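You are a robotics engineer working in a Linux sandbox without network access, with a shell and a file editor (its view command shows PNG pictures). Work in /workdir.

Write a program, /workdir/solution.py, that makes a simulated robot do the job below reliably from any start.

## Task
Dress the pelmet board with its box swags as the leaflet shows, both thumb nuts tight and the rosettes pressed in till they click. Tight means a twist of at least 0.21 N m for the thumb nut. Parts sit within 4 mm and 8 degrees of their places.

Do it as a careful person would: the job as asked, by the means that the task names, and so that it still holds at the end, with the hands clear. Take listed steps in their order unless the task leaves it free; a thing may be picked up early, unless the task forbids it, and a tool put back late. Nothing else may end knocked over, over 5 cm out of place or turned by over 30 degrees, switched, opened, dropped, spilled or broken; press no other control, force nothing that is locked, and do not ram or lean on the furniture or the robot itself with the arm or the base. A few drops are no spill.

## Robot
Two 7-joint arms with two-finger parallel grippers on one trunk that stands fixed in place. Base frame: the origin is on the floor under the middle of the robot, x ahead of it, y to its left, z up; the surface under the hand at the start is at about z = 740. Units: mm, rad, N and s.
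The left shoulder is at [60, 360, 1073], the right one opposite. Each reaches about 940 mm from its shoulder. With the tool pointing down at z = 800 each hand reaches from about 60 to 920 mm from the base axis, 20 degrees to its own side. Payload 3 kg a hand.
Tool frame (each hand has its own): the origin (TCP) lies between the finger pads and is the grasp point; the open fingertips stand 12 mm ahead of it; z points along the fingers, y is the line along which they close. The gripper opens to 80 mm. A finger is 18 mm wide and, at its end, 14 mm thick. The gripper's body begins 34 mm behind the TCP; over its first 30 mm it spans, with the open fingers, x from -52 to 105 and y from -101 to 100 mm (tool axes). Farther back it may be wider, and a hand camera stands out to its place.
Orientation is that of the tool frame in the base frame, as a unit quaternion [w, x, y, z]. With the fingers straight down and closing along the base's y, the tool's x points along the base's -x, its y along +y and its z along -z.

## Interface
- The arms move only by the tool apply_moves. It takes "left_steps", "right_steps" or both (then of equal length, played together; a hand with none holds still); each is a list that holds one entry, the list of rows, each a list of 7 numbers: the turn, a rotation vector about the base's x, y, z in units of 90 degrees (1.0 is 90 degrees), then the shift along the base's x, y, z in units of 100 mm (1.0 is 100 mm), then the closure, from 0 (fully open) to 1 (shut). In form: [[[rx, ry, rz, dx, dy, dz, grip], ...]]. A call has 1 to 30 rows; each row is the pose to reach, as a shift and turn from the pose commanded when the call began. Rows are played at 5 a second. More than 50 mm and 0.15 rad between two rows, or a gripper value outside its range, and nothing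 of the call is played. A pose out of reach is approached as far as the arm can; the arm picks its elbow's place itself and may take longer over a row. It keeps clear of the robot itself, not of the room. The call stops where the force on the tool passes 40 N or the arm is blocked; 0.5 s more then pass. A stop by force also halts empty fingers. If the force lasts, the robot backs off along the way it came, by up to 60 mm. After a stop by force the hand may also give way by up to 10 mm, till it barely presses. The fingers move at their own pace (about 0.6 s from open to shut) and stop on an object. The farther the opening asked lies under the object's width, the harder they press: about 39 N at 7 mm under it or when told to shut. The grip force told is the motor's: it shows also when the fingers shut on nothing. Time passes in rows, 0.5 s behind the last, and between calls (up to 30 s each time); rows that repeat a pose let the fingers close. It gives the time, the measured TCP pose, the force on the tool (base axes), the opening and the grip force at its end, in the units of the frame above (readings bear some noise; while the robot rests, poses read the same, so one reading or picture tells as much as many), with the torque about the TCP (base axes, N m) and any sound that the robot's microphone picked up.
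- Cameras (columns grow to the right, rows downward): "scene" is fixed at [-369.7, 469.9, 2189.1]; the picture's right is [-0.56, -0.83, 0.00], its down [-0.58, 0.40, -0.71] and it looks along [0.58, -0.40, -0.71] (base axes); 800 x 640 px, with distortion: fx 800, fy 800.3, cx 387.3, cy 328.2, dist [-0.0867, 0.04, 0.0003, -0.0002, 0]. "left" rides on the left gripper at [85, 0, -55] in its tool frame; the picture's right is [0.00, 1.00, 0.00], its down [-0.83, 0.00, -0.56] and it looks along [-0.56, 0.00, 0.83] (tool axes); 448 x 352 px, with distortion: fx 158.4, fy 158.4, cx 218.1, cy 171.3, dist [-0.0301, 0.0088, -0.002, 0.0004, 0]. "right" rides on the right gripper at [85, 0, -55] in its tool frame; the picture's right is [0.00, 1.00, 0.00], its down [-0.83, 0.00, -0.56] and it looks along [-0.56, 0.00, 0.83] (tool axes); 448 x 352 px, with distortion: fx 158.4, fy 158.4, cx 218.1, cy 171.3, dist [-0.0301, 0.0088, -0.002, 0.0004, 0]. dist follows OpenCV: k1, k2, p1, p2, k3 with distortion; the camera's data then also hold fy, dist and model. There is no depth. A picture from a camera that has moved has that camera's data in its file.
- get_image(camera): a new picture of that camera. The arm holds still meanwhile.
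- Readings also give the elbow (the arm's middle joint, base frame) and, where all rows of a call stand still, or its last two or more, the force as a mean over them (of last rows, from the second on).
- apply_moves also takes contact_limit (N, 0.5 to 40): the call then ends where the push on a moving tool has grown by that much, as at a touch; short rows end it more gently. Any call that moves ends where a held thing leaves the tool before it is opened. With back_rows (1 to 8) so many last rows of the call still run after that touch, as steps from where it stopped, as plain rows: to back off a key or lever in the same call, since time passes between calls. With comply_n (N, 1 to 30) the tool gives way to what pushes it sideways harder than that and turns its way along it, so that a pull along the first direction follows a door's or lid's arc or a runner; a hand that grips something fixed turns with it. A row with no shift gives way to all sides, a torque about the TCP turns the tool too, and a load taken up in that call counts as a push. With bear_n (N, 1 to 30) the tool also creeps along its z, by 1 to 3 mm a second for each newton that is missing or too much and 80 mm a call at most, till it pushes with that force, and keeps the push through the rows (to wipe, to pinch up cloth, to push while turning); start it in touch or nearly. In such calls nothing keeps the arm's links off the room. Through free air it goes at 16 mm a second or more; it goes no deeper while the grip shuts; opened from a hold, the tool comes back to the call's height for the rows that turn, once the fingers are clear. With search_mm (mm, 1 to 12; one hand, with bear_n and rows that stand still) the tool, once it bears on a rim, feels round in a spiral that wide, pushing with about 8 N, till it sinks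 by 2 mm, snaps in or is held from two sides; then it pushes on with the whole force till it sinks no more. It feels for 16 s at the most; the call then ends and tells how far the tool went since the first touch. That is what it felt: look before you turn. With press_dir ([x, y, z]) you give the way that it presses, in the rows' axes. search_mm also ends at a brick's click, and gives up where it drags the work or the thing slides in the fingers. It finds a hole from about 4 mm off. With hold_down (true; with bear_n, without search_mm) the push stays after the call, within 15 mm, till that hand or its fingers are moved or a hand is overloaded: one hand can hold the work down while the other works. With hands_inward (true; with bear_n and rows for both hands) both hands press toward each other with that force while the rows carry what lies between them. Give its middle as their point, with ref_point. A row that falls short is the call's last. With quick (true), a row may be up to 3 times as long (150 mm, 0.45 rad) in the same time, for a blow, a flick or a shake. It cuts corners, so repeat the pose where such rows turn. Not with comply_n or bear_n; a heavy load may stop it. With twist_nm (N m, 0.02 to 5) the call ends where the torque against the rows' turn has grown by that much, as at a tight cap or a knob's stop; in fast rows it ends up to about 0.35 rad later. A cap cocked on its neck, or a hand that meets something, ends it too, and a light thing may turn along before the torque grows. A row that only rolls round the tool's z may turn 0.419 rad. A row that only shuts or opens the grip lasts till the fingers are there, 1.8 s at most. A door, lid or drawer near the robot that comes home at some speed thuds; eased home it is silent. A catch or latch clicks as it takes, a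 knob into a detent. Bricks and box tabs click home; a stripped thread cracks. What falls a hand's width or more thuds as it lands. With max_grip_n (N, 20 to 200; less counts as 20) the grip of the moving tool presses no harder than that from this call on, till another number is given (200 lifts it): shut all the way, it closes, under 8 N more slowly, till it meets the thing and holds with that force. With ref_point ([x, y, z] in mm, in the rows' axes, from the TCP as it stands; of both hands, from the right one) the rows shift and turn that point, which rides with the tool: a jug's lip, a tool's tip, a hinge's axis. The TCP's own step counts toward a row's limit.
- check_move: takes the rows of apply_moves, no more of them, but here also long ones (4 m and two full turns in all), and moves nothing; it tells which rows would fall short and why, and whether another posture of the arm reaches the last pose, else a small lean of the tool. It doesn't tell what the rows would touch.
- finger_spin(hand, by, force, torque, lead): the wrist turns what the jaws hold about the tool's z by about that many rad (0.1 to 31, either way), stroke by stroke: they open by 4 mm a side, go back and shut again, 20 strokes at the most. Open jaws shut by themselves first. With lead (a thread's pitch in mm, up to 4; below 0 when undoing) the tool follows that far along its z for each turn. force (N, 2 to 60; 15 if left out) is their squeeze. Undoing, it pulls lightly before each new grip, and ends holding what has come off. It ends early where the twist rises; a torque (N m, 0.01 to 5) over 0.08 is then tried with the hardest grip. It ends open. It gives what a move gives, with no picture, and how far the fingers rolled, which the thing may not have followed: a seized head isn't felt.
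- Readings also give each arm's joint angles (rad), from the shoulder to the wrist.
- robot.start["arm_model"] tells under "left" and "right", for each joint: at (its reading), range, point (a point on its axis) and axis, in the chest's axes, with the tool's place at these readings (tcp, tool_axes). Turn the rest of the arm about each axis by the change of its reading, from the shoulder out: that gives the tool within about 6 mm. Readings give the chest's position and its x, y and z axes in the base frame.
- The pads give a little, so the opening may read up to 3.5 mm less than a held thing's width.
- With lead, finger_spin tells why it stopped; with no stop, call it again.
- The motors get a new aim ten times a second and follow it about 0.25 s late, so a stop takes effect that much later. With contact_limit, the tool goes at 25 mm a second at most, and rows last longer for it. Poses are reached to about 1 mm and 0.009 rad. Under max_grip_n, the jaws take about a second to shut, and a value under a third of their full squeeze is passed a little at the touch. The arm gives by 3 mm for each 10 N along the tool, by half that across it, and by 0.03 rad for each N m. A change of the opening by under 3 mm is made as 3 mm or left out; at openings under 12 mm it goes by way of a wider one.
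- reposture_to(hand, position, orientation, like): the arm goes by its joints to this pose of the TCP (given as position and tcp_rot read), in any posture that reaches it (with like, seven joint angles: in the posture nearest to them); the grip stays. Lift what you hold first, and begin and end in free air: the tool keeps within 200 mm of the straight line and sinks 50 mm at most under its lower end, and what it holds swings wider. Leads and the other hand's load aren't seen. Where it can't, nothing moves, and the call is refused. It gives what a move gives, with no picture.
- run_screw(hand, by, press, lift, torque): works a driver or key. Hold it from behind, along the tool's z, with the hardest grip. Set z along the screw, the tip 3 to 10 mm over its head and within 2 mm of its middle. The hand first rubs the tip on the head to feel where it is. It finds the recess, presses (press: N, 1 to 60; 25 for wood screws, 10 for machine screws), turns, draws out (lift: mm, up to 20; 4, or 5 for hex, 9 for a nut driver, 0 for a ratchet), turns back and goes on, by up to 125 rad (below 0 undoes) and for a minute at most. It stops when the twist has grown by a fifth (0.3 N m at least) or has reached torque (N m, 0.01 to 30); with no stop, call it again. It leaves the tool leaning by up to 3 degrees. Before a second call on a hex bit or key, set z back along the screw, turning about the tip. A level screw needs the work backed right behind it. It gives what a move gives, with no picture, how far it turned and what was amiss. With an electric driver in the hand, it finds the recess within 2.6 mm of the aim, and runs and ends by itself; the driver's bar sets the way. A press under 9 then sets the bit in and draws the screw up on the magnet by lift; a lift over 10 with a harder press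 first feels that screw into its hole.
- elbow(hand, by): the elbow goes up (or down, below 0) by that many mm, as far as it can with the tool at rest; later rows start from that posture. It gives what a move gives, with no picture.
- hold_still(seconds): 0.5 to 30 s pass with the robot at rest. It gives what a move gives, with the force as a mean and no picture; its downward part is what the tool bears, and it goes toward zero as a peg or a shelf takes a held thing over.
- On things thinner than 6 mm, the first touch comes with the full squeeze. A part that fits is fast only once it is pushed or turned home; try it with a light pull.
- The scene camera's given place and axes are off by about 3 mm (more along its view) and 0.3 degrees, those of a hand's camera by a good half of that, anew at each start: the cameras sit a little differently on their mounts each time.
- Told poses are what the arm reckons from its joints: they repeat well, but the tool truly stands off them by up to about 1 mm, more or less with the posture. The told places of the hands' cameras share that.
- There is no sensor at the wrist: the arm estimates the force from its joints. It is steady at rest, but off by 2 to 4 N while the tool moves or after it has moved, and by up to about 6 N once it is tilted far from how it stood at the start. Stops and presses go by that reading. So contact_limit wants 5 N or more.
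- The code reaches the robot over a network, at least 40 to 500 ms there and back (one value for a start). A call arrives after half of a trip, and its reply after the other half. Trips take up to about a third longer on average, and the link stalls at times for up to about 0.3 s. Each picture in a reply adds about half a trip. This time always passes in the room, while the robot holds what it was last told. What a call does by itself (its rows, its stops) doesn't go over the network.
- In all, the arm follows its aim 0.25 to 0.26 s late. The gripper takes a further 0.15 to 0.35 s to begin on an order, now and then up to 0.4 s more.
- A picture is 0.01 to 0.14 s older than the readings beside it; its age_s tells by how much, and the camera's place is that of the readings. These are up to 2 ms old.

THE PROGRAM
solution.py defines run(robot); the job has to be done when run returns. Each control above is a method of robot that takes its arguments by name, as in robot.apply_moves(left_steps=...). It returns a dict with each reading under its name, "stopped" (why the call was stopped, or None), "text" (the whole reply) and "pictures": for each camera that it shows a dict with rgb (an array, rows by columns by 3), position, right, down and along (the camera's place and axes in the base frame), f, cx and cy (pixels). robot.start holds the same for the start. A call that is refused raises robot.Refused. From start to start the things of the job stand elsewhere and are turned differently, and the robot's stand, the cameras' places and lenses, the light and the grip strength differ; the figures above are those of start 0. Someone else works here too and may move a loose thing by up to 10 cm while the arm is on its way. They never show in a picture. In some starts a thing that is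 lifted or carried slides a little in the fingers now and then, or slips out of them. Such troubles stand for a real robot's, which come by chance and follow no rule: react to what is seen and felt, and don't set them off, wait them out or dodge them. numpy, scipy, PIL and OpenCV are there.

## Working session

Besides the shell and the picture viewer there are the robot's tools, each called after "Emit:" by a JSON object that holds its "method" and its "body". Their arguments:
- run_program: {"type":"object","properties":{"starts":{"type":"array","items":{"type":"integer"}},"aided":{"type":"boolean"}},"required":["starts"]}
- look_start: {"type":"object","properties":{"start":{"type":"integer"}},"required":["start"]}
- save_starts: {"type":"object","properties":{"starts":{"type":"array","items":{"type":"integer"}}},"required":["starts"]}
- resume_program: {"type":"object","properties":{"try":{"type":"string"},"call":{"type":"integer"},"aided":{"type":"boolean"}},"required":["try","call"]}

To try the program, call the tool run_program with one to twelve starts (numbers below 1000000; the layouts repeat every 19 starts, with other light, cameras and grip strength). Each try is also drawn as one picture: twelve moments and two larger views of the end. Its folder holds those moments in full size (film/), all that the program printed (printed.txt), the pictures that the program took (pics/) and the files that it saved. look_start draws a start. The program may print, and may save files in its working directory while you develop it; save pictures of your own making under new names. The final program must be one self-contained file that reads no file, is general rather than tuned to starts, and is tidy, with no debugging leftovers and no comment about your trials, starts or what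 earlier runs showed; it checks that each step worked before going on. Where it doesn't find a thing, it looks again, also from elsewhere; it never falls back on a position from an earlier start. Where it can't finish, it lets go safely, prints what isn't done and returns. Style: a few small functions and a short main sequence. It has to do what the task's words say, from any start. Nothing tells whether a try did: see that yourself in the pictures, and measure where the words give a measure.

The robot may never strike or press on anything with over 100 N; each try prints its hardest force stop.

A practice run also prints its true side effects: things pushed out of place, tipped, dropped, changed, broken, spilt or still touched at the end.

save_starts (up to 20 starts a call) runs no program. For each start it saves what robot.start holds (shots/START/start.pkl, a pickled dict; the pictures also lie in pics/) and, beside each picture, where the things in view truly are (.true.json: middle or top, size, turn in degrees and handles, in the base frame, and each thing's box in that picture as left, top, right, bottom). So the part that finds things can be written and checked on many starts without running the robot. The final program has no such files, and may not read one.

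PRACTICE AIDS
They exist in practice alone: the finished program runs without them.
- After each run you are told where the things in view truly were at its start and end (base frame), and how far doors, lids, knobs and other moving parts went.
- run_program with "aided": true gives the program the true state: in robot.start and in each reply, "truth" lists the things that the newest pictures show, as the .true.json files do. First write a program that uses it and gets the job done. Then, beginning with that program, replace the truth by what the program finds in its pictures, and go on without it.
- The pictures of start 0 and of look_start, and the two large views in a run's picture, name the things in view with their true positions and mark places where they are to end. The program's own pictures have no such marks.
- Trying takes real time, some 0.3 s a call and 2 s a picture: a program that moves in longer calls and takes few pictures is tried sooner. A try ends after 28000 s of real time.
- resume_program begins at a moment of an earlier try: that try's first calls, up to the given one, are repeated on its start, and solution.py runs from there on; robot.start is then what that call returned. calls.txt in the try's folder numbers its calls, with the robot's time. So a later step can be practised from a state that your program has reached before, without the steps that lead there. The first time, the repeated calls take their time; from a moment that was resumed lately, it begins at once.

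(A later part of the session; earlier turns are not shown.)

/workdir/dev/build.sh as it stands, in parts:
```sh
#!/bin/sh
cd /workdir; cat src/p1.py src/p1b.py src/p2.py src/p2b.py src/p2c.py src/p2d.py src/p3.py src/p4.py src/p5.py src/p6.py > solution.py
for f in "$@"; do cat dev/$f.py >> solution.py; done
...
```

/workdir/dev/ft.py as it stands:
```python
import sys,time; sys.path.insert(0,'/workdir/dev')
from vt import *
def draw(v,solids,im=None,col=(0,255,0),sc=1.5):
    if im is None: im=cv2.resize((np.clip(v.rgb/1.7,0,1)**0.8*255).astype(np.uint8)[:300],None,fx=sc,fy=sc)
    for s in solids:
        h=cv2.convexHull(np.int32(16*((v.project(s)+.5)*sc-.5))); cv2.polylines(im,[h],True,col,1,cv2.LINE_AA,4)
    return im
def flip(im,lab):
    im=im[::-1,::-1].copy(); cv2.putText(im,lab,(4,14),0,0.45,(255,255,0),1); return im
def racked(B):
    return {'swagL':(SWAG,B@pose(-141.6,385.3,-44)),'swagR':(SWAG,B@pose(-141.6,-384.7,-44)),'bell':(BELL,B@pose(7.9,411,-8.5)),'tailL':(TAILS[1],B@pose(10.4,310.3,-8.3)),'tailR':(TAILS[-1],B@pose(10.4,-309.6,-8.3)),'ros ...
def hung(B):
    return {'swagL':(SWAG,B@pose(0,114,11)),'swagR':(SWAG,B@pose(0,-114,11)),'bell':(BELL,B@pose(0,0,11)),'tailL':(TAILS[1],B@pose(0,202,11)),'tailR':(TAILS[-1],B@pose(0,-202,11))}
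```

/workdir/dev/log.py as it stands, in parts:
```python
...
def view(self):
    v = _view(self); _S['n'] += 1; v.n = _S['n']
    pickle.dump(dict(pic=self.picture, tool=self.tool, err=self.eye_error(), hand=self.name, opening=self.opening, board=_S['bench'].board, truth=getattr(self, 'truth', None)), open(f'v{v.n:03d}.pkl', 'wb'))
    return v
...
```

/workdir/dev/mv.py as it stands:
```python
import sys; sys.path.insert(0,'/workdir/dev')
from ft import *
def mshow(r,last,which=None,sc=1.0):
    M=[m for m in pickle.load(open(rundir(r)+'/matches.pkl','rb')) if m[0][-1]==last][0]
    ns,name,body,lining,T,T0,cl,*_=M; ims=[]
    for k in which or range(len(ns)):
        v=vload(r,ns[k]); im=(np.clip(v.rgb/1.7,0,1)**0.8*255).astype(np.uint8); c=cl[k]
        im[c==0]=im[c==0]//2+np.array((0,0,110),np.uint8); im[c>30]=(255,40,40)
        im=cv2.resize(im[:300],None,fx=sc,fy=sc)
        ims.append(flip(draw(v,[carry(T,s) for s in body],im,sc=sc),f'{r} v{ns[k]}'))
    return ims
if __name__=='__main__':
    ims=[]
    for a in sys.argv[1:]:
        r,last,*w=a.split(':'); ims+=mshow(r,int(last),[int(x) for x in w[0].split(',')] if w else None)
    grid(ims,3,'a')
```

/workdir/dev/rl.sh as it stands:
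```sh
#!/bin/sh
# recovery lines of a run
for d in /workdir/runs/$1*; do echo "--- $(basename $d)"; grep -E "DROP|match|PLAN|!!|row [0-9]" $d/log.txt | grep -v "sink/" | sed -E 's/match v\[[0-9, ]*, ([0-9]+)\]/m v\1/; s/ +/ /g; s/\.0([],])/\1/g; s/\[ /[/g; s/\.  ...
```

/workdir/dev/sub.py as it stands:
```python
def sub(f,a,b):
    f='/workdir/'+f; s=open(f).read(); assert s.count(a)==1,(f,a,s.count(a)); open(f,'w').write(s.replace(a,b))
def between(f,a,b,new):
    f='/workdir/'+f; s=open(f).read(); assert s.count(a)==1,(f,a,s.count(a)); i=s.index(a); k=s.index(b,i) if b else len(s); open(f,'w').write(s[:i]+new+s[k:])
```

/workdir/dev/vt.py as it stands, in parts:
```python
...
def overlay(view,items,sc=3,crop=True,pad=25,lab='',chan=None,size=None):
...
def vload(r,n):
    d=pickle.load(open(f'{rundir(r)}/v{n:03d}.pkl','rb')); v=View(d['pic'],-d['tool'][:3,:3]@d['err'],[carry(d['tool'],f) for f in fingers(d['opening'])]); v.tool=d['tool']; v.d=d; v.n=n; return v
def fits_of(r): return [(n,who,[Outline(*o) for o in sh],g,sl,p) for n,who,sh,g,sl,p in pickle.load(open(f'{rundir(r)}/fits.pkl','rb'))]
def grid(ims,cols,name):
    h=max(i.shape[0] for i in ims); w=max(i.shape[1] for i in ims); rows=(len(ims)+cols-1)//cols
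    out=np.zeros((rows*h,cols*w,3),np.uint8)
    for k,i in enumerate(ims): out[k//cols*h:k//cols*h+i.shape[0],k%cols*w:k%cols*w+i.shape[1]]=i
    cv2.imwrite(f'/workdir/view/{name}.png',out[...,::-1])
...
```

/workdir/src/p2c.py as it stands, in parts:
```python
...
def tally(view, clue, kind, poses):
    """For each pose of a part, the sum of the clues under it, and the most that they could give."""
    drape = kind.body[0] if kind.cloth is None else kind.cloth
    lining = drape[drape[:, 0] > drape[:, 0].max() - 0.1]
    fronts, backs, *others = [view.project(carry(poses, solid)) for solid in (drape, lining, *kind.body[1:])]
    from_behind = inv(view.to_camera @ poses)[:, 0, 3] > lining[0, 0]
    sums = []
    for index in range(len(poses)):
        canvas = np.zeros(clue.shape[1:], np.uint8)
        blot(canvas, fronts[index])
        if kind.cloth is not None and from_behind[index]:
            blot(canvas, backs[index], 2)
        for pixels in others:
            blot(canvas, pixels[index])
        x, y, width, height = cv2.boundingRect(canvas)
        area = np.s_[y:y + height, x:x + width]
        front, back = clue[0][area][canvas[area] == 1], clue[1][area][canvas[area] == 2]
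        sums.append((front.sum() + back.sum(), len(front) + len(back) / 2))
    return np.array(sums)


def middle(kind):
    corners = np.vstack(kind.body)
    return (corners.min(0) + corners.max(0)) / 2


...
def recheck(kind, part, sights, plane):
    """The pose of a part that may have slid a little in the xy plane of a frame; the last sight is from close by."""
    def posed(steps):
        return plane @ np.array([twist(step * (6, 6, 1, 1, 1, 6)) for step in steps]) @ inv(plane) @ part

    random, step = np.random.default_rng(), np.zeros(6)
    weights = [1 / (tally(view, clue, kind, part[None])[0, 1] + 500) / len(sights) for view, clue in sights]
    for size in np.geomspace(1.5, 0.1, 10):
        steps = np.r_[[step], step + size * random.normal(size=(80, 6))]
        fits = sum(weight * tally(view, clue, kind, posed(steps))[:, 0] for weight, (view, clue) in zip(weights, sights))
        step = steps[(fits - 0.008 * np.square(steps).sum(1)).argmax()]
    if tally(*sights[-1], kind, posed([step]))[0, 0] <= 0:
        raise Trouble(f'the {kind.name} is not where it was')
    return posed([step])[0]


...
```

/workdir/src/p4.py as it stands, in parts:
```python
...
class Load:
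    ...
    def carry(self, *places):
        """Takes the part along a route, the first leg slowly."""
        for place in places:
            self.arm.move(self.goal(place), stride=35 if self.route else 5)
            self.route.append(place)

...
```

Emit:
{"method": "run_program", "body": {"starts": [0,2,5,7,8,9,10,11], "aided": true}}

```text
start 0: the program ran to its end; ended at 848 s after 420 calls; force stops 0; side effects: none; picture: runs/051_start0/film.png
truly, at the start (base frame, mm): sample swag middle [587.0, 235.0, 815.0], turned -90.0 degrees; sample swag middle [587.0, -535.0, 815.0], turned -90.0 degrees; pleated tail middle [733.0, 160.0, 832.0], turned -90.0 degrees; pleated tail middle [733.0, -460.0, 832.0], turned -90.0 degrees; fabric bell middle [732.0, 260.0, 858.0], turned -90.0 degrees; cover strip middle [647.0, -173.0, 756.0], turned -90.0 degrees; thumb nut middle [576.0, -149.0, 747.0], turned -62.0 degrees; gold rosette middle [760.0, -554.0, 814.0], turned -90.0 degrees; thumb nut middle [548.0, -91.0, 747.0], turned -84.0 degrees; gold rosette middle [760.0, -626.0, 814.0], turned -90.0 degrees
truly, at the end (base frame, mm): sample swag middle [727.0, -36.0, 870.0], turned -90.0 degrees; sample swag middle [727.0, -265.0, 870.0], turned -90.0 degrees; pleated tail middle [724.0, 51.0, 851.0], turned -90.0 degrees; pleated tail middle [763.0, -718.0, 772.0], turned -141.0 degrees; fabric bell middle [722.0, -151.0, 877.0], turned -90.0 degrees; cover strip middle [601.0, -172.0, 756.0], turned -91.0 degrees; thumb nut middle [544.0, -300.0, 747.0], turned -69.0 degrees; gold rosette middle [760.0, -554.0, 814.0], turned -90.0 degrees; thumb nut middle [543.0, -50.0, 747.0], turned -68.0 degrees; gold rosette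 middle [760.0, -626.0, 814.0], turned -90.0 degrees
c130 the held thing left the tool; 5 more tries
c256 the held thing left the tool; 5 more tries
c297 the tail is not where it was; 4 more tries
c325 the tail is not to be found on the bench; 3 more tries
c405 the tail is no longer as it was gripped; 2 more tries
GAVE UP 6 enough

start 2: the program ran to its end; ended at 748 s after 335 calls; force stops 0; side effects: none; picture: runs/051_start2/film.png
truly, at the start (base frame, mm): sample swag middle [587.0, 235.0, 815.0], turned -90.0 degrees; sample swag middle [587.0, -535.0, 815.0], turned -90.0 degrees; pleated tail middle [733.0, 160.0, 832.0], turned -90.0 degrees; pleated tail middle [733.0, -460.0, 832.0], turned -90.0 degrees; fabric bell middle [732.0, 260.0, 858.0], turned -90.0 degrees; cover strip middle [650.0, -170.0, 756.0], turned -90.0 degrees; thumb nut middle [586.0, -142.0, 747.0], turned -96.0 degrees; gold rosette middle [761.0, -554.0, 814.0], turned -90.0 degrees; thumb nut middle [573.0, -209.0, 747.0], turned -102.0 degrees; gold rosette middle [761.0, -626.0, 814.0], turned -90.0 degrees
truly, at the end (base frame, mm): sample swag middle [727.0, -35.0, 870.0], turned -90.0 degrees; sample swag middle [727.0, -264.0, 870.0], turned -90.0 degrees; pleated tail middle [724.0, 161.0, 831.0], turned -90.0 degrees; pleated tail middle [733.0, -460.0, 832.0], turned -90.0 degrees; fabric bell middle [723.0, -151.0, 877.0], turned -90.0 degrees; cover strip middle [600.0, -170.0, 756.0], turned -90.0 degrees; thumb nut middle [543.0, -46.0, 747.0], turned -96.0 degrees; gold rosette middle [761.0, -554.0, 814.0], turned -90.0 degrees; thumb nut middle [543.0, -295.0, 747.0], turned -114.0 degrees; gold rosette middle [761.0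, -626.0, 814.0], turned -90.0 degrees
c121 the held thing left the tool; 5 more tries
c236 the held thing left the tool; 5 more tries
c265 the tail is not to be found on the bench; 4 more tries
c299 the tail is not where it was; 3 more tries
c327 the tail is not to be found on the bench; 2 more tries
GAVE UP 5 enough

start 5: the program ran to its end; ended at 569 s after 248 calls; force stops 0; side effects: none; picture: runs/051_start5/film.png
truly, at the start (base frame, mm): sample swag middle [587.0, 235.0, 815.0], turned -90.0 degrees; sample swag middle [587.0, -535.0, 815.0], turned -90.0 degrees; pleated tail middle [733.0, 160.0, 832.0], turned -90.0 degrees; pleated tail middle [733.0, -460.0, 832.0], turned -90.0 degrees; fabric bell middle [732.0, 260.0, 858.0], turned -90.0 degrees; cover strip middle [641.0, -157.0, 756.0], turned -87.0 degrees; thumb nut middle [552.0, -100.0, 747.0], turned -100.0 degrees; gold rosette middle [760.0, -554.0, 814.0], turned -90.0 degrees; thumb nut middle [552.0, -173.0, 747.0], turned -115.0 degrees; gold rosette middle [760.0, -626.0, 814.0], turned -90.0 degrees
truly, at the end (base frame, mm): sample swag middle [727.0, -36.0, 870.0], turned -90.0 degrees; sample swag middle [727.0, -265.0, 870.0], turned -90.0 degrees; pleated tail middle [733.0, 160.0, 832.0], turned -90.0 degrees; pleated tail middle [733.0, -460.0, 832.0], turned -90.0 degrees; fabric bell middle [641.0, 113.0, 748.0], turned -79.0 degrees; cover strip middle [599.0, -158.0, 756.0], turned -89.0 degrees; thumb nut middle [543.0, -31.0, 747.0], turned -101.0 degrees; gold rosette middle [760.0, -554.0, 814.0], turned -90.0 degrees; thumb nut middle [541.0, -281.0, 747.0], turned -113.0 degrees; gold rosette middle [760.0, -626.0, 814.0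], turned -90.0 degrees
c118 the held thing left the tool; 5 more tries
c159 the bell lies out of reach; 4 more tries
c195 the bell lies out of reach; 3 more tries
c231 the bell lies out of reach; 2 more tries
GAVE UP 4 enough

start 7: the program ran to its end; ended at 990 s after 459 calls; force stops 0; side effects: pm tail l on the floor; picture: runs/051_start7/film.png
truly, at the start (base frame, mm): sample swag middle [587.0, 235.0, 815.0], turned -90.0 degrees; sample swag middle [587.0, -535.0, 815.0], turned -90.0 degrees; pleated tail middle [733.0, 160.0, 832.0], turned -90.0 degrees; pleated tail middle [733.0, -460.0, 832.0], turned -90.0 degrees; fabric bell middle [732.0, 260.0, 858.0], turned -90.0 degrees; cover strip middle [650.0, -135.0, 756.0], turned -86.0 degrees; thumb nut middle [554.0, -52.0, 747.0], turned -74.0 degrees; gold rosette middle [760.0, -554.0, 814.0], turned -90.0 degrees; thumb nut middle [550.0, -140.0, 747.0], turned -80.0 degrees; gold rosette middle [760.0, -626.0, 814.0], turned -90.0 degrees; pelmet leaflet middle [1068.0, -148.0, 973.0], turned -90.0 degrees
truly, at the end (base frame, mm): sample swag middle [727.0, -36.0, 870.0], turned -90.0 degrees; sample swag middle [727.0, -265.0, 870.0], turned -90.0 degrees; pleated tail middle [300.0, -143.0, 25.0], turned 148.0 degrees; pleated tail middle [733.0, -460.0, 832.0], turned -90.0 degrees; fabric bell middle [723.0, -150.0, 877.0], turned -90.0 degrees; cover strip middle [590.0, -134.0, 754.0], turned -90.0 degrees; thumb nut middle [542.0, -11.0, 747.0], turned -68.0 degrees; gold rosette middle [760.0, -554.0, 814.0], turned -90.0 degrees; thumb nut middle [543.0, -261.0, 747.0], turned -67.0 degrees; gold rosette middle [760.0, -626.0, 814.0], turned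 -90.0 degrees
c37 stopped in row 5 (right hand): the held thing left the tool; 5 more tries
c139 the held thing left the tool; 5 more tries
c211 the bell is not where it was; 4 more tries
c269 stopped in row 13 (right hand): the held thing left the tool; 3 more tries
c366 the held thing left the tool; 5 more tries
c396 the tail is not to be found on the bench; 4 more tries
c424 the tail is not to be found on the bench; 3 more tries
c452 the tail is not to be found on the bench; 2 more tries
GAVE UP 5 enough

start 8: the program ran to its end; ended at 880 s after 405 calls; force stops 0; side effects: none; picture: runs/051_start8/film.png
truly, at the start (base frame, mm): sample swag middle [587.0, 235.0, 815.0], turned -90.0 degrees; sample swag middle [587.0, -535.0, 815.0], turned -90.0 degrees; pleated tail middle [733.0, 160.0, 832.0], turned -90.0 degrees; pleated tail middle [733.0, -460.0, 832.0], turned -90.0 degrees; fabric bell middle [732.0, 260.0, 858.0], turned -90.0 degrees; cover strip middle [645.0, -171.0, 756.0], turned -91.0 degrees; thumb nut middle [560.0, -121.0, 747.0], turned -105.0 degrees; gold rosette middle [760.0, -554.0, 814.0], turned -90.0 degrees; thumb nut middle [556.0, -189.0, 747.0], turned -74.0 degrees; gold rosette middle [760.0, -626.0, 814.0], turned -90.0 degrees
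truly, at the end (base frame, mm): sample swag middle [727.0, -36.0, 870.0], turned -90.0 degrees; sample swag middle [727.0, -264.0, 870.0], turned -90.0 degrees; pleated tail middle [716.0, 3.0, 778.0], turned 139.0 degrees; pleated tail middle [733.0, -460.0, 832.0], turned -90.0 degrees; fabric bell middle [722.0, -151.0, 877.0], turned -91.0 degrees; cover strip middle [587.0, -171.0, 754.0], turned -90.0 degrees; thumb nut middle [543.0, -48.0, 747.0], turned -114.0 degrees; gold rosette middle [760.0, -554.0, 814.0], turned -90.0 degrees; thumb nut middle [542.0, -299.0, 747.0], turned -67.0 degrees; gold rosette middle [760.0, -626.0, 814.0], turned -90.0 degrees
c129 the held thing left the tool; 5 more tries
c197 the bell is not where it was; 4 more tries
c306 the held thing left the tool; 5 more tries
c338 the tail lies out of reach; 4 more tries
c368 the tail lies out of reach; 3 more tries
c398 the tail lies out of reach; 2 more tries
GAVE UP 5 enough

start 9: the program ran to its end; ended at 701 s after 343 calls; force stops 0; side effects: none; picture: runs/051_start9/film.png
truly, at the start (base frame, mm): sample swag middle [587.0, 235.0, 815.0], turned -90.0 degrees; sample swag middle [587.0, -535.0, 815.0], turned -90.0 degrees; pleated tail middle [733.0, 160.0, 832.0], turned -90.0 degrees; pleated tail middle [733.0, -460.0, 832.0], turned -90.0 degrees; fabric bell middle [732.0, 260.0, 858.0], turned -90.0 degrees; cover strip middle [685.0, -147.0, 756.0], turned -89.0 degrees; thumb nut middle [598.0, -89.0, 747.0], turned -63.0 degrees; gold rosette middle [761.0, -554.0, 814.0], turned -90.0 degrees; thumb nut middle [617.0, -241.0, 747.0], turned -79.0 degrees; gold rosette middle [761.0, -626.0, 814.0], turned -90.0 degrees
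truly, at the end (base frame, mm): sample swag middle [727.0, -36.0, 870.0], turned -90.0 degrees; sample swag middle [727.0, -264.0, 870.0], turned -90.0 degrees; pleated tail middle [697.0, -23.0, 772.0], turned -120.0 degrees; pleated tail middle [733.0, -460.0, 832.0], turned -90.0 degrees; fabric bell middle [722.0, -151.0, 877.0], turned -89.0 degrees; cover strip middle [598.0, -147.0, 756.0], turned -90.0 degrees; thumb nut middle [543.0, -23.0, 747.0], turned -69.0 degrees; gold rosette middle [761.0, -554.0, 814.0], turned -90.0 degrees; thumb nut middle [542.0, -272.0, 747.0], turned -78.0 degrees; gold rosette middle [761.0, -626.0, 814.0], turned -90.0 degrees
c125 the held thing left the tool; 5 more tries
c243 the held thing left the tool; 5 more tries
c276 the tail lies out of reach; 4 more tries
c306 the tail lies out of reach; 3 more tries
c336 the tail lies out of reach; 2 more tries
GAVE UP 5 enough

start 10: the program ran to its end; ended at 808 s after 362 calls; force stops 0; side effects: pm tail l on the floor; picture: runs/051_start10/film.png
truly, at the start (base frame, mm): sample swag middle [587.0, 235.0, 815.0], turned -90.0 degrees; sample swag middle [587.0, -535.0, 815.0], turned -90.0 degrees; pleated tail middle [733.0, 160.0, 832.0], turned -90.0 degrees; pleated tail middle [733.0, -460.0, 832.0], turned -90.0 degrees; fabric bell middle [732.0, 260.0, 858.0], turned -90.0 degrees; cover strip middle [641.0, -142.0, 756.0], turned -89.0 degrees; thumb nut middle [546.0, -117.0, 747.0], turned -81.0 degrees; gold rosette middle [760.0, -554.0, 814.0], turned -90.0 degrees; thumb nut middle [577.0, -243.0, 747.0], turned -85.0 degrees; gold rosette middle [760.0, -626.0, 814.0], turned -90.0 degrees
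truly, at the end (base frame, mm): sample swag middle [727.0, -36.0, 870.0], turned -90.0 degrees; sample swag middle [727.0, -264.0, 870.0], turned -90.0 degrees; pleated tail middle [344.0, -866.0, 25.0], turned 127.0 degrees; pleated tail middle [733.0, -460.0, 832.0], turned -90.0 degrees; fabric bell middle [722.0, -149.0, 877.0], turned -90.0 degrees; cover strip middle [577.0, -142.0, 752.0], turned -85.0 degrees; thumb nut middle [525.0, -18.0, 747.0], turned -62.0 degrees; gold rosette middle [760.0, -554.0, 814.0], turned -90.0 degrees; thumb nut middle [542.0, -267.0, 747.0], turned -69.0 degrees; gold rosette middle [760.0, -626.0, 814.0], turned -90.0 degrees
c127 the held thing left the tool; 5 more tries
c226 the held thing left the tool; 5 more tries
c300 the right hand cannot reach; 4 more tries
c331 the tail is not to be found on the bench; 3 more tries
c355 the tail is not to be found on the bench; 2 more tries
GAVE UP 5 enough

start 11: the program ran to its end; ended at 603 s after 274 calls; force stops 0; side effects: none; picture: runs/051_start11/film.png
truly, at the start (base frame, mm): sample swag middle [587.0, 235.0, 815.0], turned -90.0 degrees; sample swag middle [587.0, -535.0, 815.0], turned -90.0 degrees; pleated tail middle [733.0, 160.0, 832.0], turned -90.0 degrees; pleated tail middle [733.0, -460.0, 832.0], turned -90.0 degrees; fabric bell middle [732.0, 260.0, 858.0], turned -90.0 degrees; cover strip middle [654.0, -150.0, 756.0], turned -96.0 degrees; thumb nut middle [549.0, -105.0, 747.0], turned -70.0 degrees; gold rosette middle [760.0, -554.0, 814.0], turned -90.0 degrees; thumb nut middle [546.0, -242.0, 747.0], turned -93.0 degrees; gold rosette middle [760.0, -626.0, 814.0], turned -90.0 degrees
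truly, at the end (base frame, mm): sample swag middle [727.0, -36.0, 870.0], turned -90.0 degrees; sample swag middle [727.0, -265.0, 870.0], turned -90.0 degrees; pleated tail middle [733.0, 160.0, 832.0], turned -90.0 degrees; pleated tail middle [733.0, -460.0, 832.0], turned -90.0 degrees; fabric bell middle [668.0, -180.0, 764.0], turned 5.0 degrees; cover strip middle [602.0, -148.0, 756.0], turned -91.0 degrees; thumb nut middle [544.0, -25.0, 747.0], turned -70.0 degrees; gold rosette middle [760.0, -554.0, 814.0], turned -90.0 degrees; thumb nut middle [543.0, -279.0, 747.0], turned -93.0 degrees; gold rosette middle [760.0, -626.0, 814.0], turned -90.0 degrees
c30 the thumb nut is not where it was; 5 more tries
c109 the held thing left the tool; 5 more tries
c165 the fingers missed the bell; 4 more tries
c211 the bell is not where it was; 3 more tries
c256 the bell is not where it was; 2 more tries
GAVE UP 4 enough
```

```bash
cd /workdir; for s in 0 2 7 10; do dev/rl.sh 051_start$s 165 | sed -E 's/centre //; s/ up \[[^]]*\]//' | cut -c1-150| grep -v "held thing left the tool; 5"; done
```

```text
--- 051_start0
 DROP bell near [-70 -0 21.] call 129
 c164 m v35 q 0.79 [-68 -12 -112.] TRUE [-69 -11 -114.] tilt 20 vs 21 8s
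 c174 m v38 q 0.83 [-69 -12 -113.] TRUE [-69 -11 -114.] tilt 20 vs 22 12s
 PLAN [('l', [-32, 0, -61], [1, 0, -0.3], 48), ('r', [-9, 0, 6], [0.4, 0, -0.9], 58)] down [0.8 -0 -0.6] out [-16 0 22.] 1s
 c180 m v39 RE [-68 -11 -114.] TRUE [-69 -11 -114.] tilt 20 vs 22 moved [0 1 0 0 -0 0.]
 c195 m v42 RE [-120 170 240.] TRUE [-120 170 238.] tilt 52 vs 54 moved [-0 -0 -2 0 1 0.]
 DROP tail near [-32 -309 17.] call 255
 c278 m v59 q 0.65 [-42 -293 -147.] TRUE [-39 -290 -149.] tilt 90 vs 94 8s
 c288 m v62 q 0.27 [-28 -181 80.] TRUE [-39 -290 -149.] tilt 90 vs 19 13s
 PLAN [('r', [-14, 0, 5], [0, 0, -1], 50)] down [-0.15 -0.29 -0.95] out [3 6 29.] 1s
!! the tail is not where it was; 4 more tries
 c315 m v70 q 0.65 [-41 -292 -146.] TRUE [-39 -290 -149.] tilt 90 vs 94 7s
 c325 m v73 q 0.22 [-28 -134 66.] TRUE [-39 -290 -149.] tilt 90 vs 125 11s
!! the tail is not to be found on the bench; 3 more tries
 c343 m v80 q 0.13 [-121 -159 -116.] TRUE [-39 -290 -149.] tilt 90 vs 115 7s
 c353 m v83 q 0.71 [-41 -293 -150.] TRUE [-39 -290 -149.] tilt 90 vs 93 10s
 PLAN [('r', [3, -26, -5], [-1, 0.3, 0], 12), ('l', [-29, -0, -72], [1, 0, 0.3], 62), ('r', [-14, 0, 5], [0, 0, -1], 50)] down [0.13 0.02 -0.99] out [
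 c357 m v84 RE [-37 -290 -150.] TRUE [-39 -290 -149.] tilt 90 vs 92 moved [2 7 -0 -2 1 0.]
 c373 m v87 RE [-173 153 271.] TRUE [-174 155 272.] tilt 115 vs 115 moved [5 -3 0 -0 -0 3.]
 c392 m v90 RE [-114 187 227.] TRUE [-113 188 227.] tilt 55 vs 56 moved [1 1 -1 -0 1 0.]
!! the tail is no longer as it was gripped; 2 more tries
 c411 t837 r move/apply_ [-78.68 -559.74 -10.6 -0.19 -0.23 0.17] F [0.1, -0.8, 0.1] o 51.5 row 18 (right hand): touch 
--- 051_start2
 DROP bell near [-42 2 37.] call 120
 c153 m v35 q 0.76 [-51 -2 -122.] TRUE [-50 -2 -126.] tilt 1 vs 2 9s
 c161 m v38 q 0.77 [-50 -2 -123.] TRUE [-50 -2 -126.] tilt 1 vs 3 12s
 PLAN [('r', [-29, 0, -6], [0.5, 0, -0.9], 58), ('l', [-32, 0, -104], [0.5, 0, 0.9], 60), ('r', [-13, 0, 5], [0, 0, -1], 48)] down [0.48 -0.03 -0.88] 
 c166 m v39 RE [-50 -2 -123.] TRUE [-50 -2 -126.] tilt 1 vs 3 moved [0 0 0 -0 0 0.]
 c180 m v42 RE [-122 152 246.] TRUE [-121 153 245.] tilt 89 vs 92 moved [-0 -0 -1 0 2 -0.]
 c196 m v45 RE [-122 155 248.] TRUE [-123 155 247.] tilt 75 vs 75 moved [2 1 -2 -0 -1 0.]
 DROP tail near [-33 311 15.] call 235
 c257 m v57 q 0.28 [-75 -89 74.] TRUE [-5 -310 -93.] tilt 0 vs 106 9s
 c265 m v60 q 0.20 [-50 34 83.] TRUE [-13 311 -94.] tilt 7 vs 24 12s
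!! the tail is not to be found on the bench; 4 more tries
 c283 m v67 q 0.28 [-71 -93 72.] TRUE [-5 -310 -93.] tilt 0 vs 104 8s
 c291 m v70 q 0.33 [-34 42 93.] TRUE [-13 311 -94.] tilt 7 vs 11 11s
 PLAN [('r', [-29, 21, -72], [0, -1, -0.3], 10), ('l', [-14, 0, 5], [0, 0, -1], 50)] down [0.11 0.9 -0.43] out [-2 -18 19.] 2s
!! the tail is not where it was; 3 more tries
 c319 m v78 q 0.28 [-69 -95 73.] TRUE [-5 -310 -93.] tilt 0 vs 105 8s
 c327 m v81 q 0.11 [-43 -86 63.] TRUE [-5 -310 -93.] tilt 0 vs 97 10s
!! the tail is not to be found on the bench; 2 more tries
--- 051_start7
 c37 t60 r move/apply_ [-187.5 10.56 -149.47 0.05 -0.34 0.16] F [0.5, 1, -2.1] o 0.0 row 5 (right hand): the held thing left the tool 
 DROP bell near [-70 172 19.] call 138
 c173 m v38 q 0.71 [-68 183 -111.] TRUE [-68 185 -113.] tilt 19 vs 21 7s
 c184 m v41 q 0.70 [-67 183 -112.] TRUE [-68 185 -113.] tilt 19 vs 21 11s
 PLAN [('r', [-29, 0, -6], [0.7, 0, -0.7], 58), ('l', [-32, 0, -104], [-1, 0, 0], 60), ('r', [-13, 0, 5], [0, 0, -1], 48)] down [0.45 0.09 -0.89] out 
 c190 m v42 RE [-68 184 -111.] TRUE [-68 185 -113.] tilt 19 vs 21 moved [-0 1 -0 -0 0 1.]
!! the bell is not where it was; 4 more tries
 c218 t432 r move/apply_ [-78.72 -559.01 -111.33 -0.18 0.34 0.04] F [0.8, 0, -1.4] o 58.1 row 16 (right hand): touch 
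 c251 m v55 q 0.58 [-109 -561 -175.] TRUE [-109 -559 -177.] tilt 69 vs 70 6s
 c259 m v58 q 0.75 [-110 -561 -176.] TRUE [-109 -559 -177.] tilt 69 vs 71 10s
 PLAN [('r', [-32, 0, -47], [1, 0, 0], 44), ('l', [-9, 0, 6], [0.4, 0, -0.9], 58)] down [0.32 0.04 -0.95] out [-6 -1 29.] 1s
 c263 m v59 RE [-108 -560 -176.] TRUE [-109 -559 -177.] tilt 69 vs 71 moved [1 2 1 -1 0 1.]
 c269 t562 r move/apply_ [-114.42 -562.58 278.77 2.57 -18.66 0.84] F [1, -0.1, -1.4] o 17.9 thud row 13 (right hand): the held thing left the tool 
!! stopped in row 13 (right hand): the held thing left the tool; 3 more tries
 c301 m v69 q 0.80 [-198 -612 -153.] TRUE [-200 -611 -156.] tilt 90 vs 86 6s
 c309 m v72 q 0.61 [-199 -613 -157.] TRUE [-200 -611 -156.] tilt 90 vs 89 11s
 PLAN [('r', [-30, -20, -75], [0, 1, 0], 12), ('l', [-9, 0, 6], [0.4, 0, -0.9], 58)] down [0.01 -0.04 -1 ] out [-0 1 30.] 1s
 c314 m v73 RE [-197 -613 -157.] TRUE [-200 -611 -156.] tilt 90 vs 89 moved [1 1 2 0 1 0.]
 c328 m v76 RE [-123 143 237.] TRUE [-124 139 238.] tilt 43 vs 41 moved [1 -1 -2 1 -0 -0.]
 DROP tail near [-69 291 18.] call 365
 c386 m v88 q 0.19 [-55 84 88.] TRUE [-5 -309 -92.] tilt 0 vs 121 8s
 c396 m v91 q 0.12 [-15 96 66.] TRUE [-5 -309 -92.] tilt 0 vs 116 10s
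!! the tail is not to be found on the bench; 4 more tries
 c414 m v98 q 0.19 [-56 81 86.] TRUE [-5 -309 -92.] tilt 0 vs 128 7s
 c424 m v101 q 0.07 [-33 81 81.] TRUE [-5 -309 -92.] tilt 0 vs 129 10s
!! the tail is not to be found on the bench; 3 more tries
 c442 m v108 q 0.19 [-54 85 88.] TRUE [-5 -309 -92.] tilt 0 vs 120 8s
 c452 m v111 q 0.12 [-15 96 65.] TRUE [-5 -309 -92.] tilt 0 vs 115 10s
!! the tail is not to be found on the bench; 2 more tries
--- 051_start10
 DROP bell near [-72 170 19.] call 126
 c159 m v35 q 0.78 [-71 193 -176.] TRUE [-73 194 -177.] tilt 69 vs 69 7s
 c168 m v38 q 0.79 [-71 193 -176.] TRUE [-73 194 -177.] tilt 69 vs 69 11s
 PLAN [('l', [-32, 0, -47], [1, 0, 0], 44), ('r', [-9, 0, 6], [0.4, 0, -0.9], 58)] down [0.34 -0.09 -0.94] out [-32 2 29.] 1s
 c173 m v39 RE [-72 193 -176.] TRUE [-73 194 -177.] tilt 69 vs 70 moved [-0 0 -1 0 0 -1.]
 c187 m v42 RE [-120 176 237.] TRUE [-119 176 235.] tilt 60 vs 61 moved [2 1 -0 -0 2 0.]
 DROP tail near [-56 202 29.] call 225
 c245 m v54 q 0.74 [-79 100 -150.] TRUE [-77 98 -153.] tilt 90 vs 93 7s
 c253 m v57 q 0.71 [-80 99 -153.] TRUE [-77 98 -153.] tilt 90 vs 91 12s
 PLAN [('r', [3, 13, -5], [0.3, -1, 0], 12), ('l', [-29, -21, -90], [0, 1, 0.3], 10), ('r', [-14, 0, 5], [0, 0, -1], 50)] down [0.21 -0.06 -0.98] out 
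 c258 m v58 RE [-80 100 -153.] TRUE [-77 98 -153.] tilt 90 vs 91 moved [-0 0 -1 -0 0 -0.]
 c272 m v61 RE [-113 148 293.] TRUE [-111 148 293.] tilt 154 vs 155 moved [1 2 0 0 1 2.]
 c290 m v64 RE [-125 176 224.] TRUE [-126 177 224.] tilt 55 vs 55 moved [2 -0 -0 1 1 0.]
!! the right hand cannot reach; 4 more tries
 c304 t664 r move/apply_ [-78.61 -559.28 -3.75 -0 0.11 -0.06] F [0.3, 0.6, -0.4] o 49.2 row 16 (right hand): touch 
 c323 m v71 q 0.29 [-55 84 89.] TRUE [-4 -310 -93.] tilt 0 vs 120 7s
 c331 m v74 q 0.12 [-24 85 72.] TRUE [-4 -310 -93.] tilt 0 vs 112 10s
!! the tail is not to be found on the bench; 3 more tries
 c347 m v81 q 0.29 [-66 -95 75.] TRUE [-4 -310 -93.] tilt 0 vs 106 8s
 c355 m v84 q 0.09 [-53 -78 71.] TRUE [-4 -310 -93.] tilt 0 vs 109 10s
!! the tail is not to be found on the bench; 2 more tries
```

```bash
cd /workdir; for s in 5 8 9 11; do dev/rl.sh 051_start$s 165 | sed -E 's/centre //' | cut -c1-150| grep -v "held thing left the tool; 5" | head -12; done; grep -B12 "cannot reach" runs/051_start10/log.txt | cut -c1-150 | tail -8; grep -B9 "no longer" runs/051_start0/log.txt | cut -c1-150
```

```text
--- 051_start5
 DROP bell near [-71 274 18.] call 117
 c150 m v35 q 0.72 [-96 263 -177.] up [-0.94 0 0.33] TRUE [-97 264 -177.] tilt 69 vs 70 7s
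 c159 m v38 q 0.76 [-97 263 -177.] up [-0.94 -0 0.33] TRUE [-97 264 -177.] tilt 69 vs 71 11s
!! the bell lies out of reach; 4 more tries
 c186 m v48 q 0.72 [-96 262 -176.] up [-0.94 -0.02 0.34] TRUE [-97 264 -177.] tilt 69 vs 70 7s
 c195 m v51 q 0.76 [-97 263 -177.] up [-0.94 0 0.34] TRUE [-97 264 -177.] tilt 69 vs 70 10s
!! the bell lies out of reach; 3 more tries
 c222 m v61 q 0.73 [-97 262 -176.] up [-0.94 -0.01 0.34] TRUE [-97 264 -177.] tilt 69 vs 70 7s
 c231 m v64 q 0.77 [-96 263 -177.] up [-0.94 -0 0.34] TRUE [-97 264 -177.] tilt 69 vs 70 12s
!! the bell lies out of reach; 2 more tries
--- 051_start8
 DROP bell near [-69 68 20.] call 128
 c163 m v35 q 0.69 [-72 103 -130.] up [-0.31 0.16 0.94] TRUE [-74 105 -133.] tilt 18 vs 21 7s
 c173 m v38 q 0.70 [-72 103 -130.] up [-0.31 0.16 0.94] TRUE [-74 105 -133.] tilt 18 vs 21 11s
 PLAN [('r', [-29, 0, -6], [0.7, 0, -0.7], 58), ('l', [-32, 0, -104], [-1, 0, 0], 60), ('r', [-13, 0, 5], [0, 0, -1], 48)] down [0.44 0.17 -0.88] out 
 c177 m v39 RE [-72 104 -130.] up [-0.31 0.16 0.94] TRUE [-74 105 -133.] tilt 18 vs 20 moved [-0 1 -0 0 -0 0.]
!! the bell is not where it was; 4 more tries
 c204 t413 r move/apply_ [-80.21 -560.43 -112.31 -0.07 0.23 0.09] F [0.7, 0.3, -0.2] o 58.0 row 16 (right hand): touch 
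 c237 m v52 q 0.60 [-112 -560 -173.] up [-0.94 0.06 0.35] TRUE [-113 -560 -177.] tilt 69 vs 70 6s
 c247 m v55 q 0.76 [-112 -562 -176.] up [-0.94 0.03 0.34] TRUE [-113 -560 -177.] tilt 69 vs 70 10s
 PLAN [('r', [-32, 0, -47], [1, 0, 0], 44), ('l', [-9, 0, 6], [0.4, 0, -0.9], 58)] down [0.34 0.03 -0.94] out [-7 -1 29.] 1s
 c251 m v56 RE [-113 -561 -176.] up [-0.94 0.04 0.34] TRUE [-113 -560 -177.] tilt 69 vs 70 moved [0 1 -0 -1 0 1.]
--- 051_start9
 DROP bell near [-42 0 37.] call 124
 c159 m v35 q 0.72 [-47 2 -120.] up [0.03 0 1 ] TRUE [-47 4 -123.] tilt 3 vs 2 9s
 c169 m v38 q 0.74 [-47 3 -122.] up [0.03 0.01 1 ] TRUE [-47 4 -123.] tilt 3 vs 2 13s
 PLAN [('r', [-29, 0, -6], [0.5, 0, -0.9], 58), ('l', [-32, 0, -104], [0.5, 0, 0.9], 60), ('r', [-13, 0, 5], [0, 0, -1], 48)] down [0.53 -0 -0.85] out
 c174 m v39 RE [-46 3 -122.] up [0.03 0.02 1 ] TRUE [-47 4 -123.] tilt 3 vs 2 moved [1 0 0 0 0 -1.]
 c188 m v42 RE [-122 150 249.] up [-0.94 0.34 -0.05] TRUE [-121 152 248.] tilt 89 vs 93 moved [-0 0 0 0 3 -0.]
 c204 m v45 RE [-122 155 250.] up [-0.89 0.34 0.29] TRUE [-123 156 249.] tilt 73 vs 73 moved [-0 1 -2 -1 -3 0.]
 DROP tail near [-41 202 37.] call 242
 c264 m v57 q 0.77 [-43 127 -149.] up [0.03 1 -0.05] TRUE [-40 128 -152.] tilt 90 vs 93 8s
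 c276 m v60 q 0.78 [-42 127 -150.] up [0.03 1 -0.03] TRUE [-40 128 -152.] tilt 90 vs 92 12s
!! the tail lies out of reach; 4 more tries
--- 051_start11
!! the thumb nut is not where it was; 5 more tries
 DROP bell near [-70 35 20.] call 108
 c141 m v36 q 0.26 [-20 162 55.] up [0.53 0.17 -0.83] TRUE [-70 -30 -162.] tilt 92 vs 146 7s
 c151 m v39 q 0.29 [-21 -4 39.] up [0.72 -0.53 -0.44] TRUE [-70 -30 -162.] tilt 92 vs 116 11s
 PLAN [('l', [3, 0, -6], [-0.9, 0, 0.5], 58), ('r', [-13, 0, 5], [0, 0, -1], 48)] down [0.29 -0.44 -0.85] out [-6 9 27.] 1s
 c157 m v40 RE [-21 -3 39.] up [0.72 -0.53 -0.44] TRUE [-70 -30 -162.] tilt 92 vs 116 moved [-1 -1 -1 1 -1 -1.]
!! the fingers missed the bell; 4 more tries
 c194 m v50 q 0.29 [-17 163 58.] up [0.62 0.22 -0.76] TRUE [-70 -30 -162.] tilt 92 vs 139 8s
 c204 m v53 q 0.44 [-70 -33 -160.] up [1 -0.07 0.03] TRUE [-70 -30 -162.] tilt 92 vs 88 11s
 PLAN [('r', [3, 19, -5], [-1, -0.3, 0], 12), ('l', [-32, 0, -104], [1, 0, -0.3], 60), ('r', [-13, 0, 5], [0, 0, -1], 48)] down [0.33 0.01 -0.94] out 
!! the bell is not where it was; 3 more tries
      drift [-0.98  0.42 -1.04 -0.12 -0.08  0.01]
      TRUTH pleated tail [ 612.   28. 1149.  114.   55.] tool [ 624.35   45.72 1167.41]
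  c290 match v[62, 63, 64] RE centre [-125.  176.  224.] up [-0.35 -0.74  0.58] TRUE [-126.  177.  224.] tilt 55 vs 55 moved [ 2. -0. -0.  1.  1.  0.]
  c291 t625 r open/apply_ [-151.28   69.    301.95   53.99   25.81  -73.2 ] F [0.4, 0.6, 0.7] o 67.8   
  c293 t630 r open/apply_ [-144.19  105.22  275.35   54.23   24.39  -73.3 ] F [-0.1, -1.4, 0.4] o 49.5   
  c294 t632 l open/apply_ [-113.76  193.62  242.64  -53.89   25.56   73.56] F [-1.4, -0.7, -3.1] o 18.9   
  c295 t634 l open/apply_ [-113.76  193.62  242.54  -53.89   25.56   73.56] F [-1.4, -0.8, -3.0] o 79.5   
!! the right hand cannot reach; 4 more tries
      TRUTH pleated tail [ 682. -351.  877.  -82.    0.] tool [ 683.25 -351.94  965.78]
  c405 v91 measure at  moved [ 0.15 -0.45 -1.28  0.28  1.94 -0.68] [0.35 0.3  0.4 ]
  c405 v91 measure at  moved [ 0.81 -0.48 -1.83  0.2  -2.23 -0.57] [0.3  0.2  0.65]
  c405 v91 measure at  moved [-0.78 -0.01  0.16 -0.01  1.17 -0.1 ] [0.15 0.25 0.  ]
  c405 v91 measure at  moved [-0.21 -0.11 -0.85  0.06 -1.6  -0.1 ] [0.22 0.05 0.  ]
  c405 v91 measure at  moved [ 2.14 -0.19  0.24  0.11  1.39 -0.27] [0.25 0.35 0.25]
  c405 v91 measure at  moved [-1.5  -0.08 -0.09  0.01 -0.16 -0.06] [0.12 0.   0.  ]
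  c405 v91 measure at  moved [ 1.03 -0.21 -0.02  0.07  0.09 -0.1 ] [0.3  0.   0.45]
  c405 v91 measure at  moved [-0.6   0.18 -0.43 -0.05  0.33 -0.18] [0.2 0.  0. ]
!! the tail is no longer as it was gripped; 2 more tries
```

```bash
cd /workdir/dev && grep -A1 -E "c40[0-4]|c39[0-9]" ../runs/051_start0/log.txt | cut -c1-140 | head -12; sed -n 294,302p ../runs/051_start10/calls.txt; cat > /tmp/v3.py <<'EOF'
import sys; sys.path.insert(0,'/workdir/dev')
from pt import *
from mv import mshow
ims=[]
F=fits_of('051_start0'); v=vload('051_start0',91)
ims.append(overlay(v,[[(sh,p) for m,who,sh,g,sl,p in F if m==91][0]],size=(448,300),lab='v91'))
ims+=mshow('051_start0',90,[1,2])
ims+=mshow('051_start11',39,[1,4,5])
ims+=mshow('051_start0',62,[3,4,6])
grid(ims,3,'a')
EOF
python3 /tmp/v3.py
```

```text
  c392 match v[88, 89, 90] RE centre [-114.  187.  227.] up [-0.75  0.34  0.56] TRUE [-113.  188.  227.] tilt 55 vs 56 moved [ 1.  1. -1. -0
  c393 t794 r open/apply_ [-142.81   79.1   303.06   52.29  -18.76    9.13] F [-0.2, -0.2, 1.8] o 67.9   
  c395 t799 r open/apply_ [-131.77  116.11  276.99   52.29  -18.53    9.6 ] F [0.7, -0.3, 0.4] o 51.9   
  c396 t800 l open/apply_ [-121.49  186.02  243.34  -53.58   25.46   73.26] F [-1.0, -1.0, -0.7] o 71.4   
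  c397 t802 l open/apply_ [-121.39  186.02  243.34  -53.58   25.46   73.26] F [-1.0, -1.0, -0.7] o 80.0   
      TRUTH pleated tail [ 682. -351.  877.  -82.    0.] tool [ 683.25 -351.94  965.78]
294 632.1 s apply_moves
295 634.0 s apply_moves
296 636.8 s apply_moves
297 638.9 s reposture_to
298 641.1 s reposture_to
299 642.5 s apply_moves
300 647.3 s apply_moves
301 649.7 s reposture_to
302 655.0 s apply_moves
```

View /workdir/view/a.png

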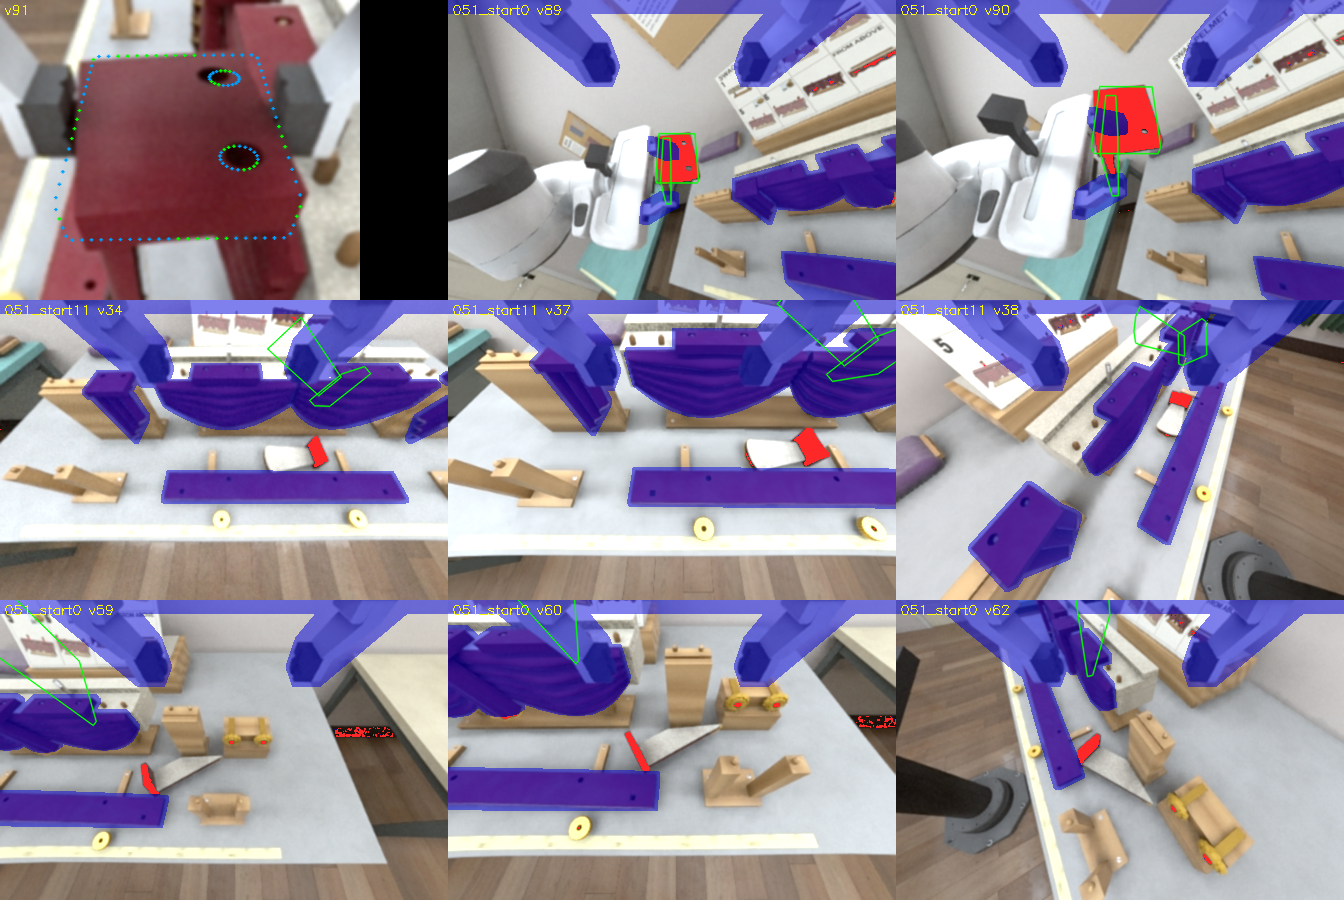

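```bash
cd /workdir && cat dev/t6.py; cat > /tmp/e1.py <<'EOF'
import sys; sys.path.insert(0,'/workdir/dev')
from sub import *
sub('src/p2c.py',"    return np.array(sums)\n","    away = norm(carry(view.to_camera @ poses, [middle(kind)]), axis=-1)\n    return np.array(sums) * np.minimum(away / 350, 1) ** 2\n")
sub('src/p2c.py',"the sum of the clues under it, and the most that they could give.\"\"\"","the sum of the clues under it and the most that they could give. Nearness gains nothing.\"\"\"")
sub('src/p2c.py',"[0, 1] + 500) / len(sights)","[0, 1] + 100) / len(sights)")
sub('src/p2c.py',"step * (6, 6, 1, 1, 1, 6)","step * (6, 6, 1, 2, 2, 6)")
sub('src/p2c.py',"    if tally(*sights[-1], kind, posed([step]))[0, 0] <= 0:\n","    view, (coloured, _) = sights[-1]\n    if tally(view, np.array([coloured, 0 * coloured]), kind, posed([step]))[0, 0] < 0:\n")
EOF
python3 /tmp/e1.py
```

```text
from pt import *
import re
def redo(r,last,name,placed):
    V=[vload(r,n) for n in range(last-6,last+1)]; B=V[0].d['board']; H=hung(B); kind=H[name][0]
    b=Bench(FakeRobot(plans_of('047_start1')[0][0].arms[0].robot.start)); b.board=B; parts=[H[p] for p in placed]; side=np.sign(round(b.local(H[name][1])[1]))
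    for v,y in zip(V,(400,110,-110,-400)):
        stored = (STRIP, NUT) if abs(y) < 250 else (SWAG, BELL, TAILS[np.sign(y)], ROSETTE)
        parts += [(o, T) for o in stored if o is not kind or side * y < 0 for T in b.spot(o, v, y)]
    spots = carry(B, box(range(-240, 120, 10), range(-620, 620, 10), np.arange(TABLE_Z, 50, 10)))
    out=[]
    for k in (7,7):
        S=[sight(v,kind,parts) for v in V[:k]]; t=time.time(); T,q=match(S,kind,guesses(S,kind,spots),b.obstacles(parts))
        out.append('q %.2f %s tilt %.0f %.0fs'%(q,carry(inv(B)@T,middle(kind))[0].round(0),np.degrees(np.arccos(T[2,2])),time.time()-t))
    tr=[l for l in open(rundir(r)+'/log.txt') if f'{last}] q' in l][0]
    print(r,last,name,*out,re.search(r'TRUE.*? vs',tr).group(0))
    return flip(draw(V[4],[carry(T,s) for s in kind.body],sc=1),r)
S=['swagL','swagR']
if __name__=='__main__':
  grid([redo('047_start0',62,'tailR',S+['bell','tailL']),redo('047_start2',60,'tailL',S+['bell']),redo('047_start3',40,'bell',S),redo('047_start6',38,'bell',S),redo('047_start6',55,'bell',S),redo('047_start1',60,'tailL',S+['bell']),redo('046_start1',93,'tailL',S+['bell']),redo('047_start2',38,'bell',S),redo('047_start0',38,'bell',S)],3,'a')
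```

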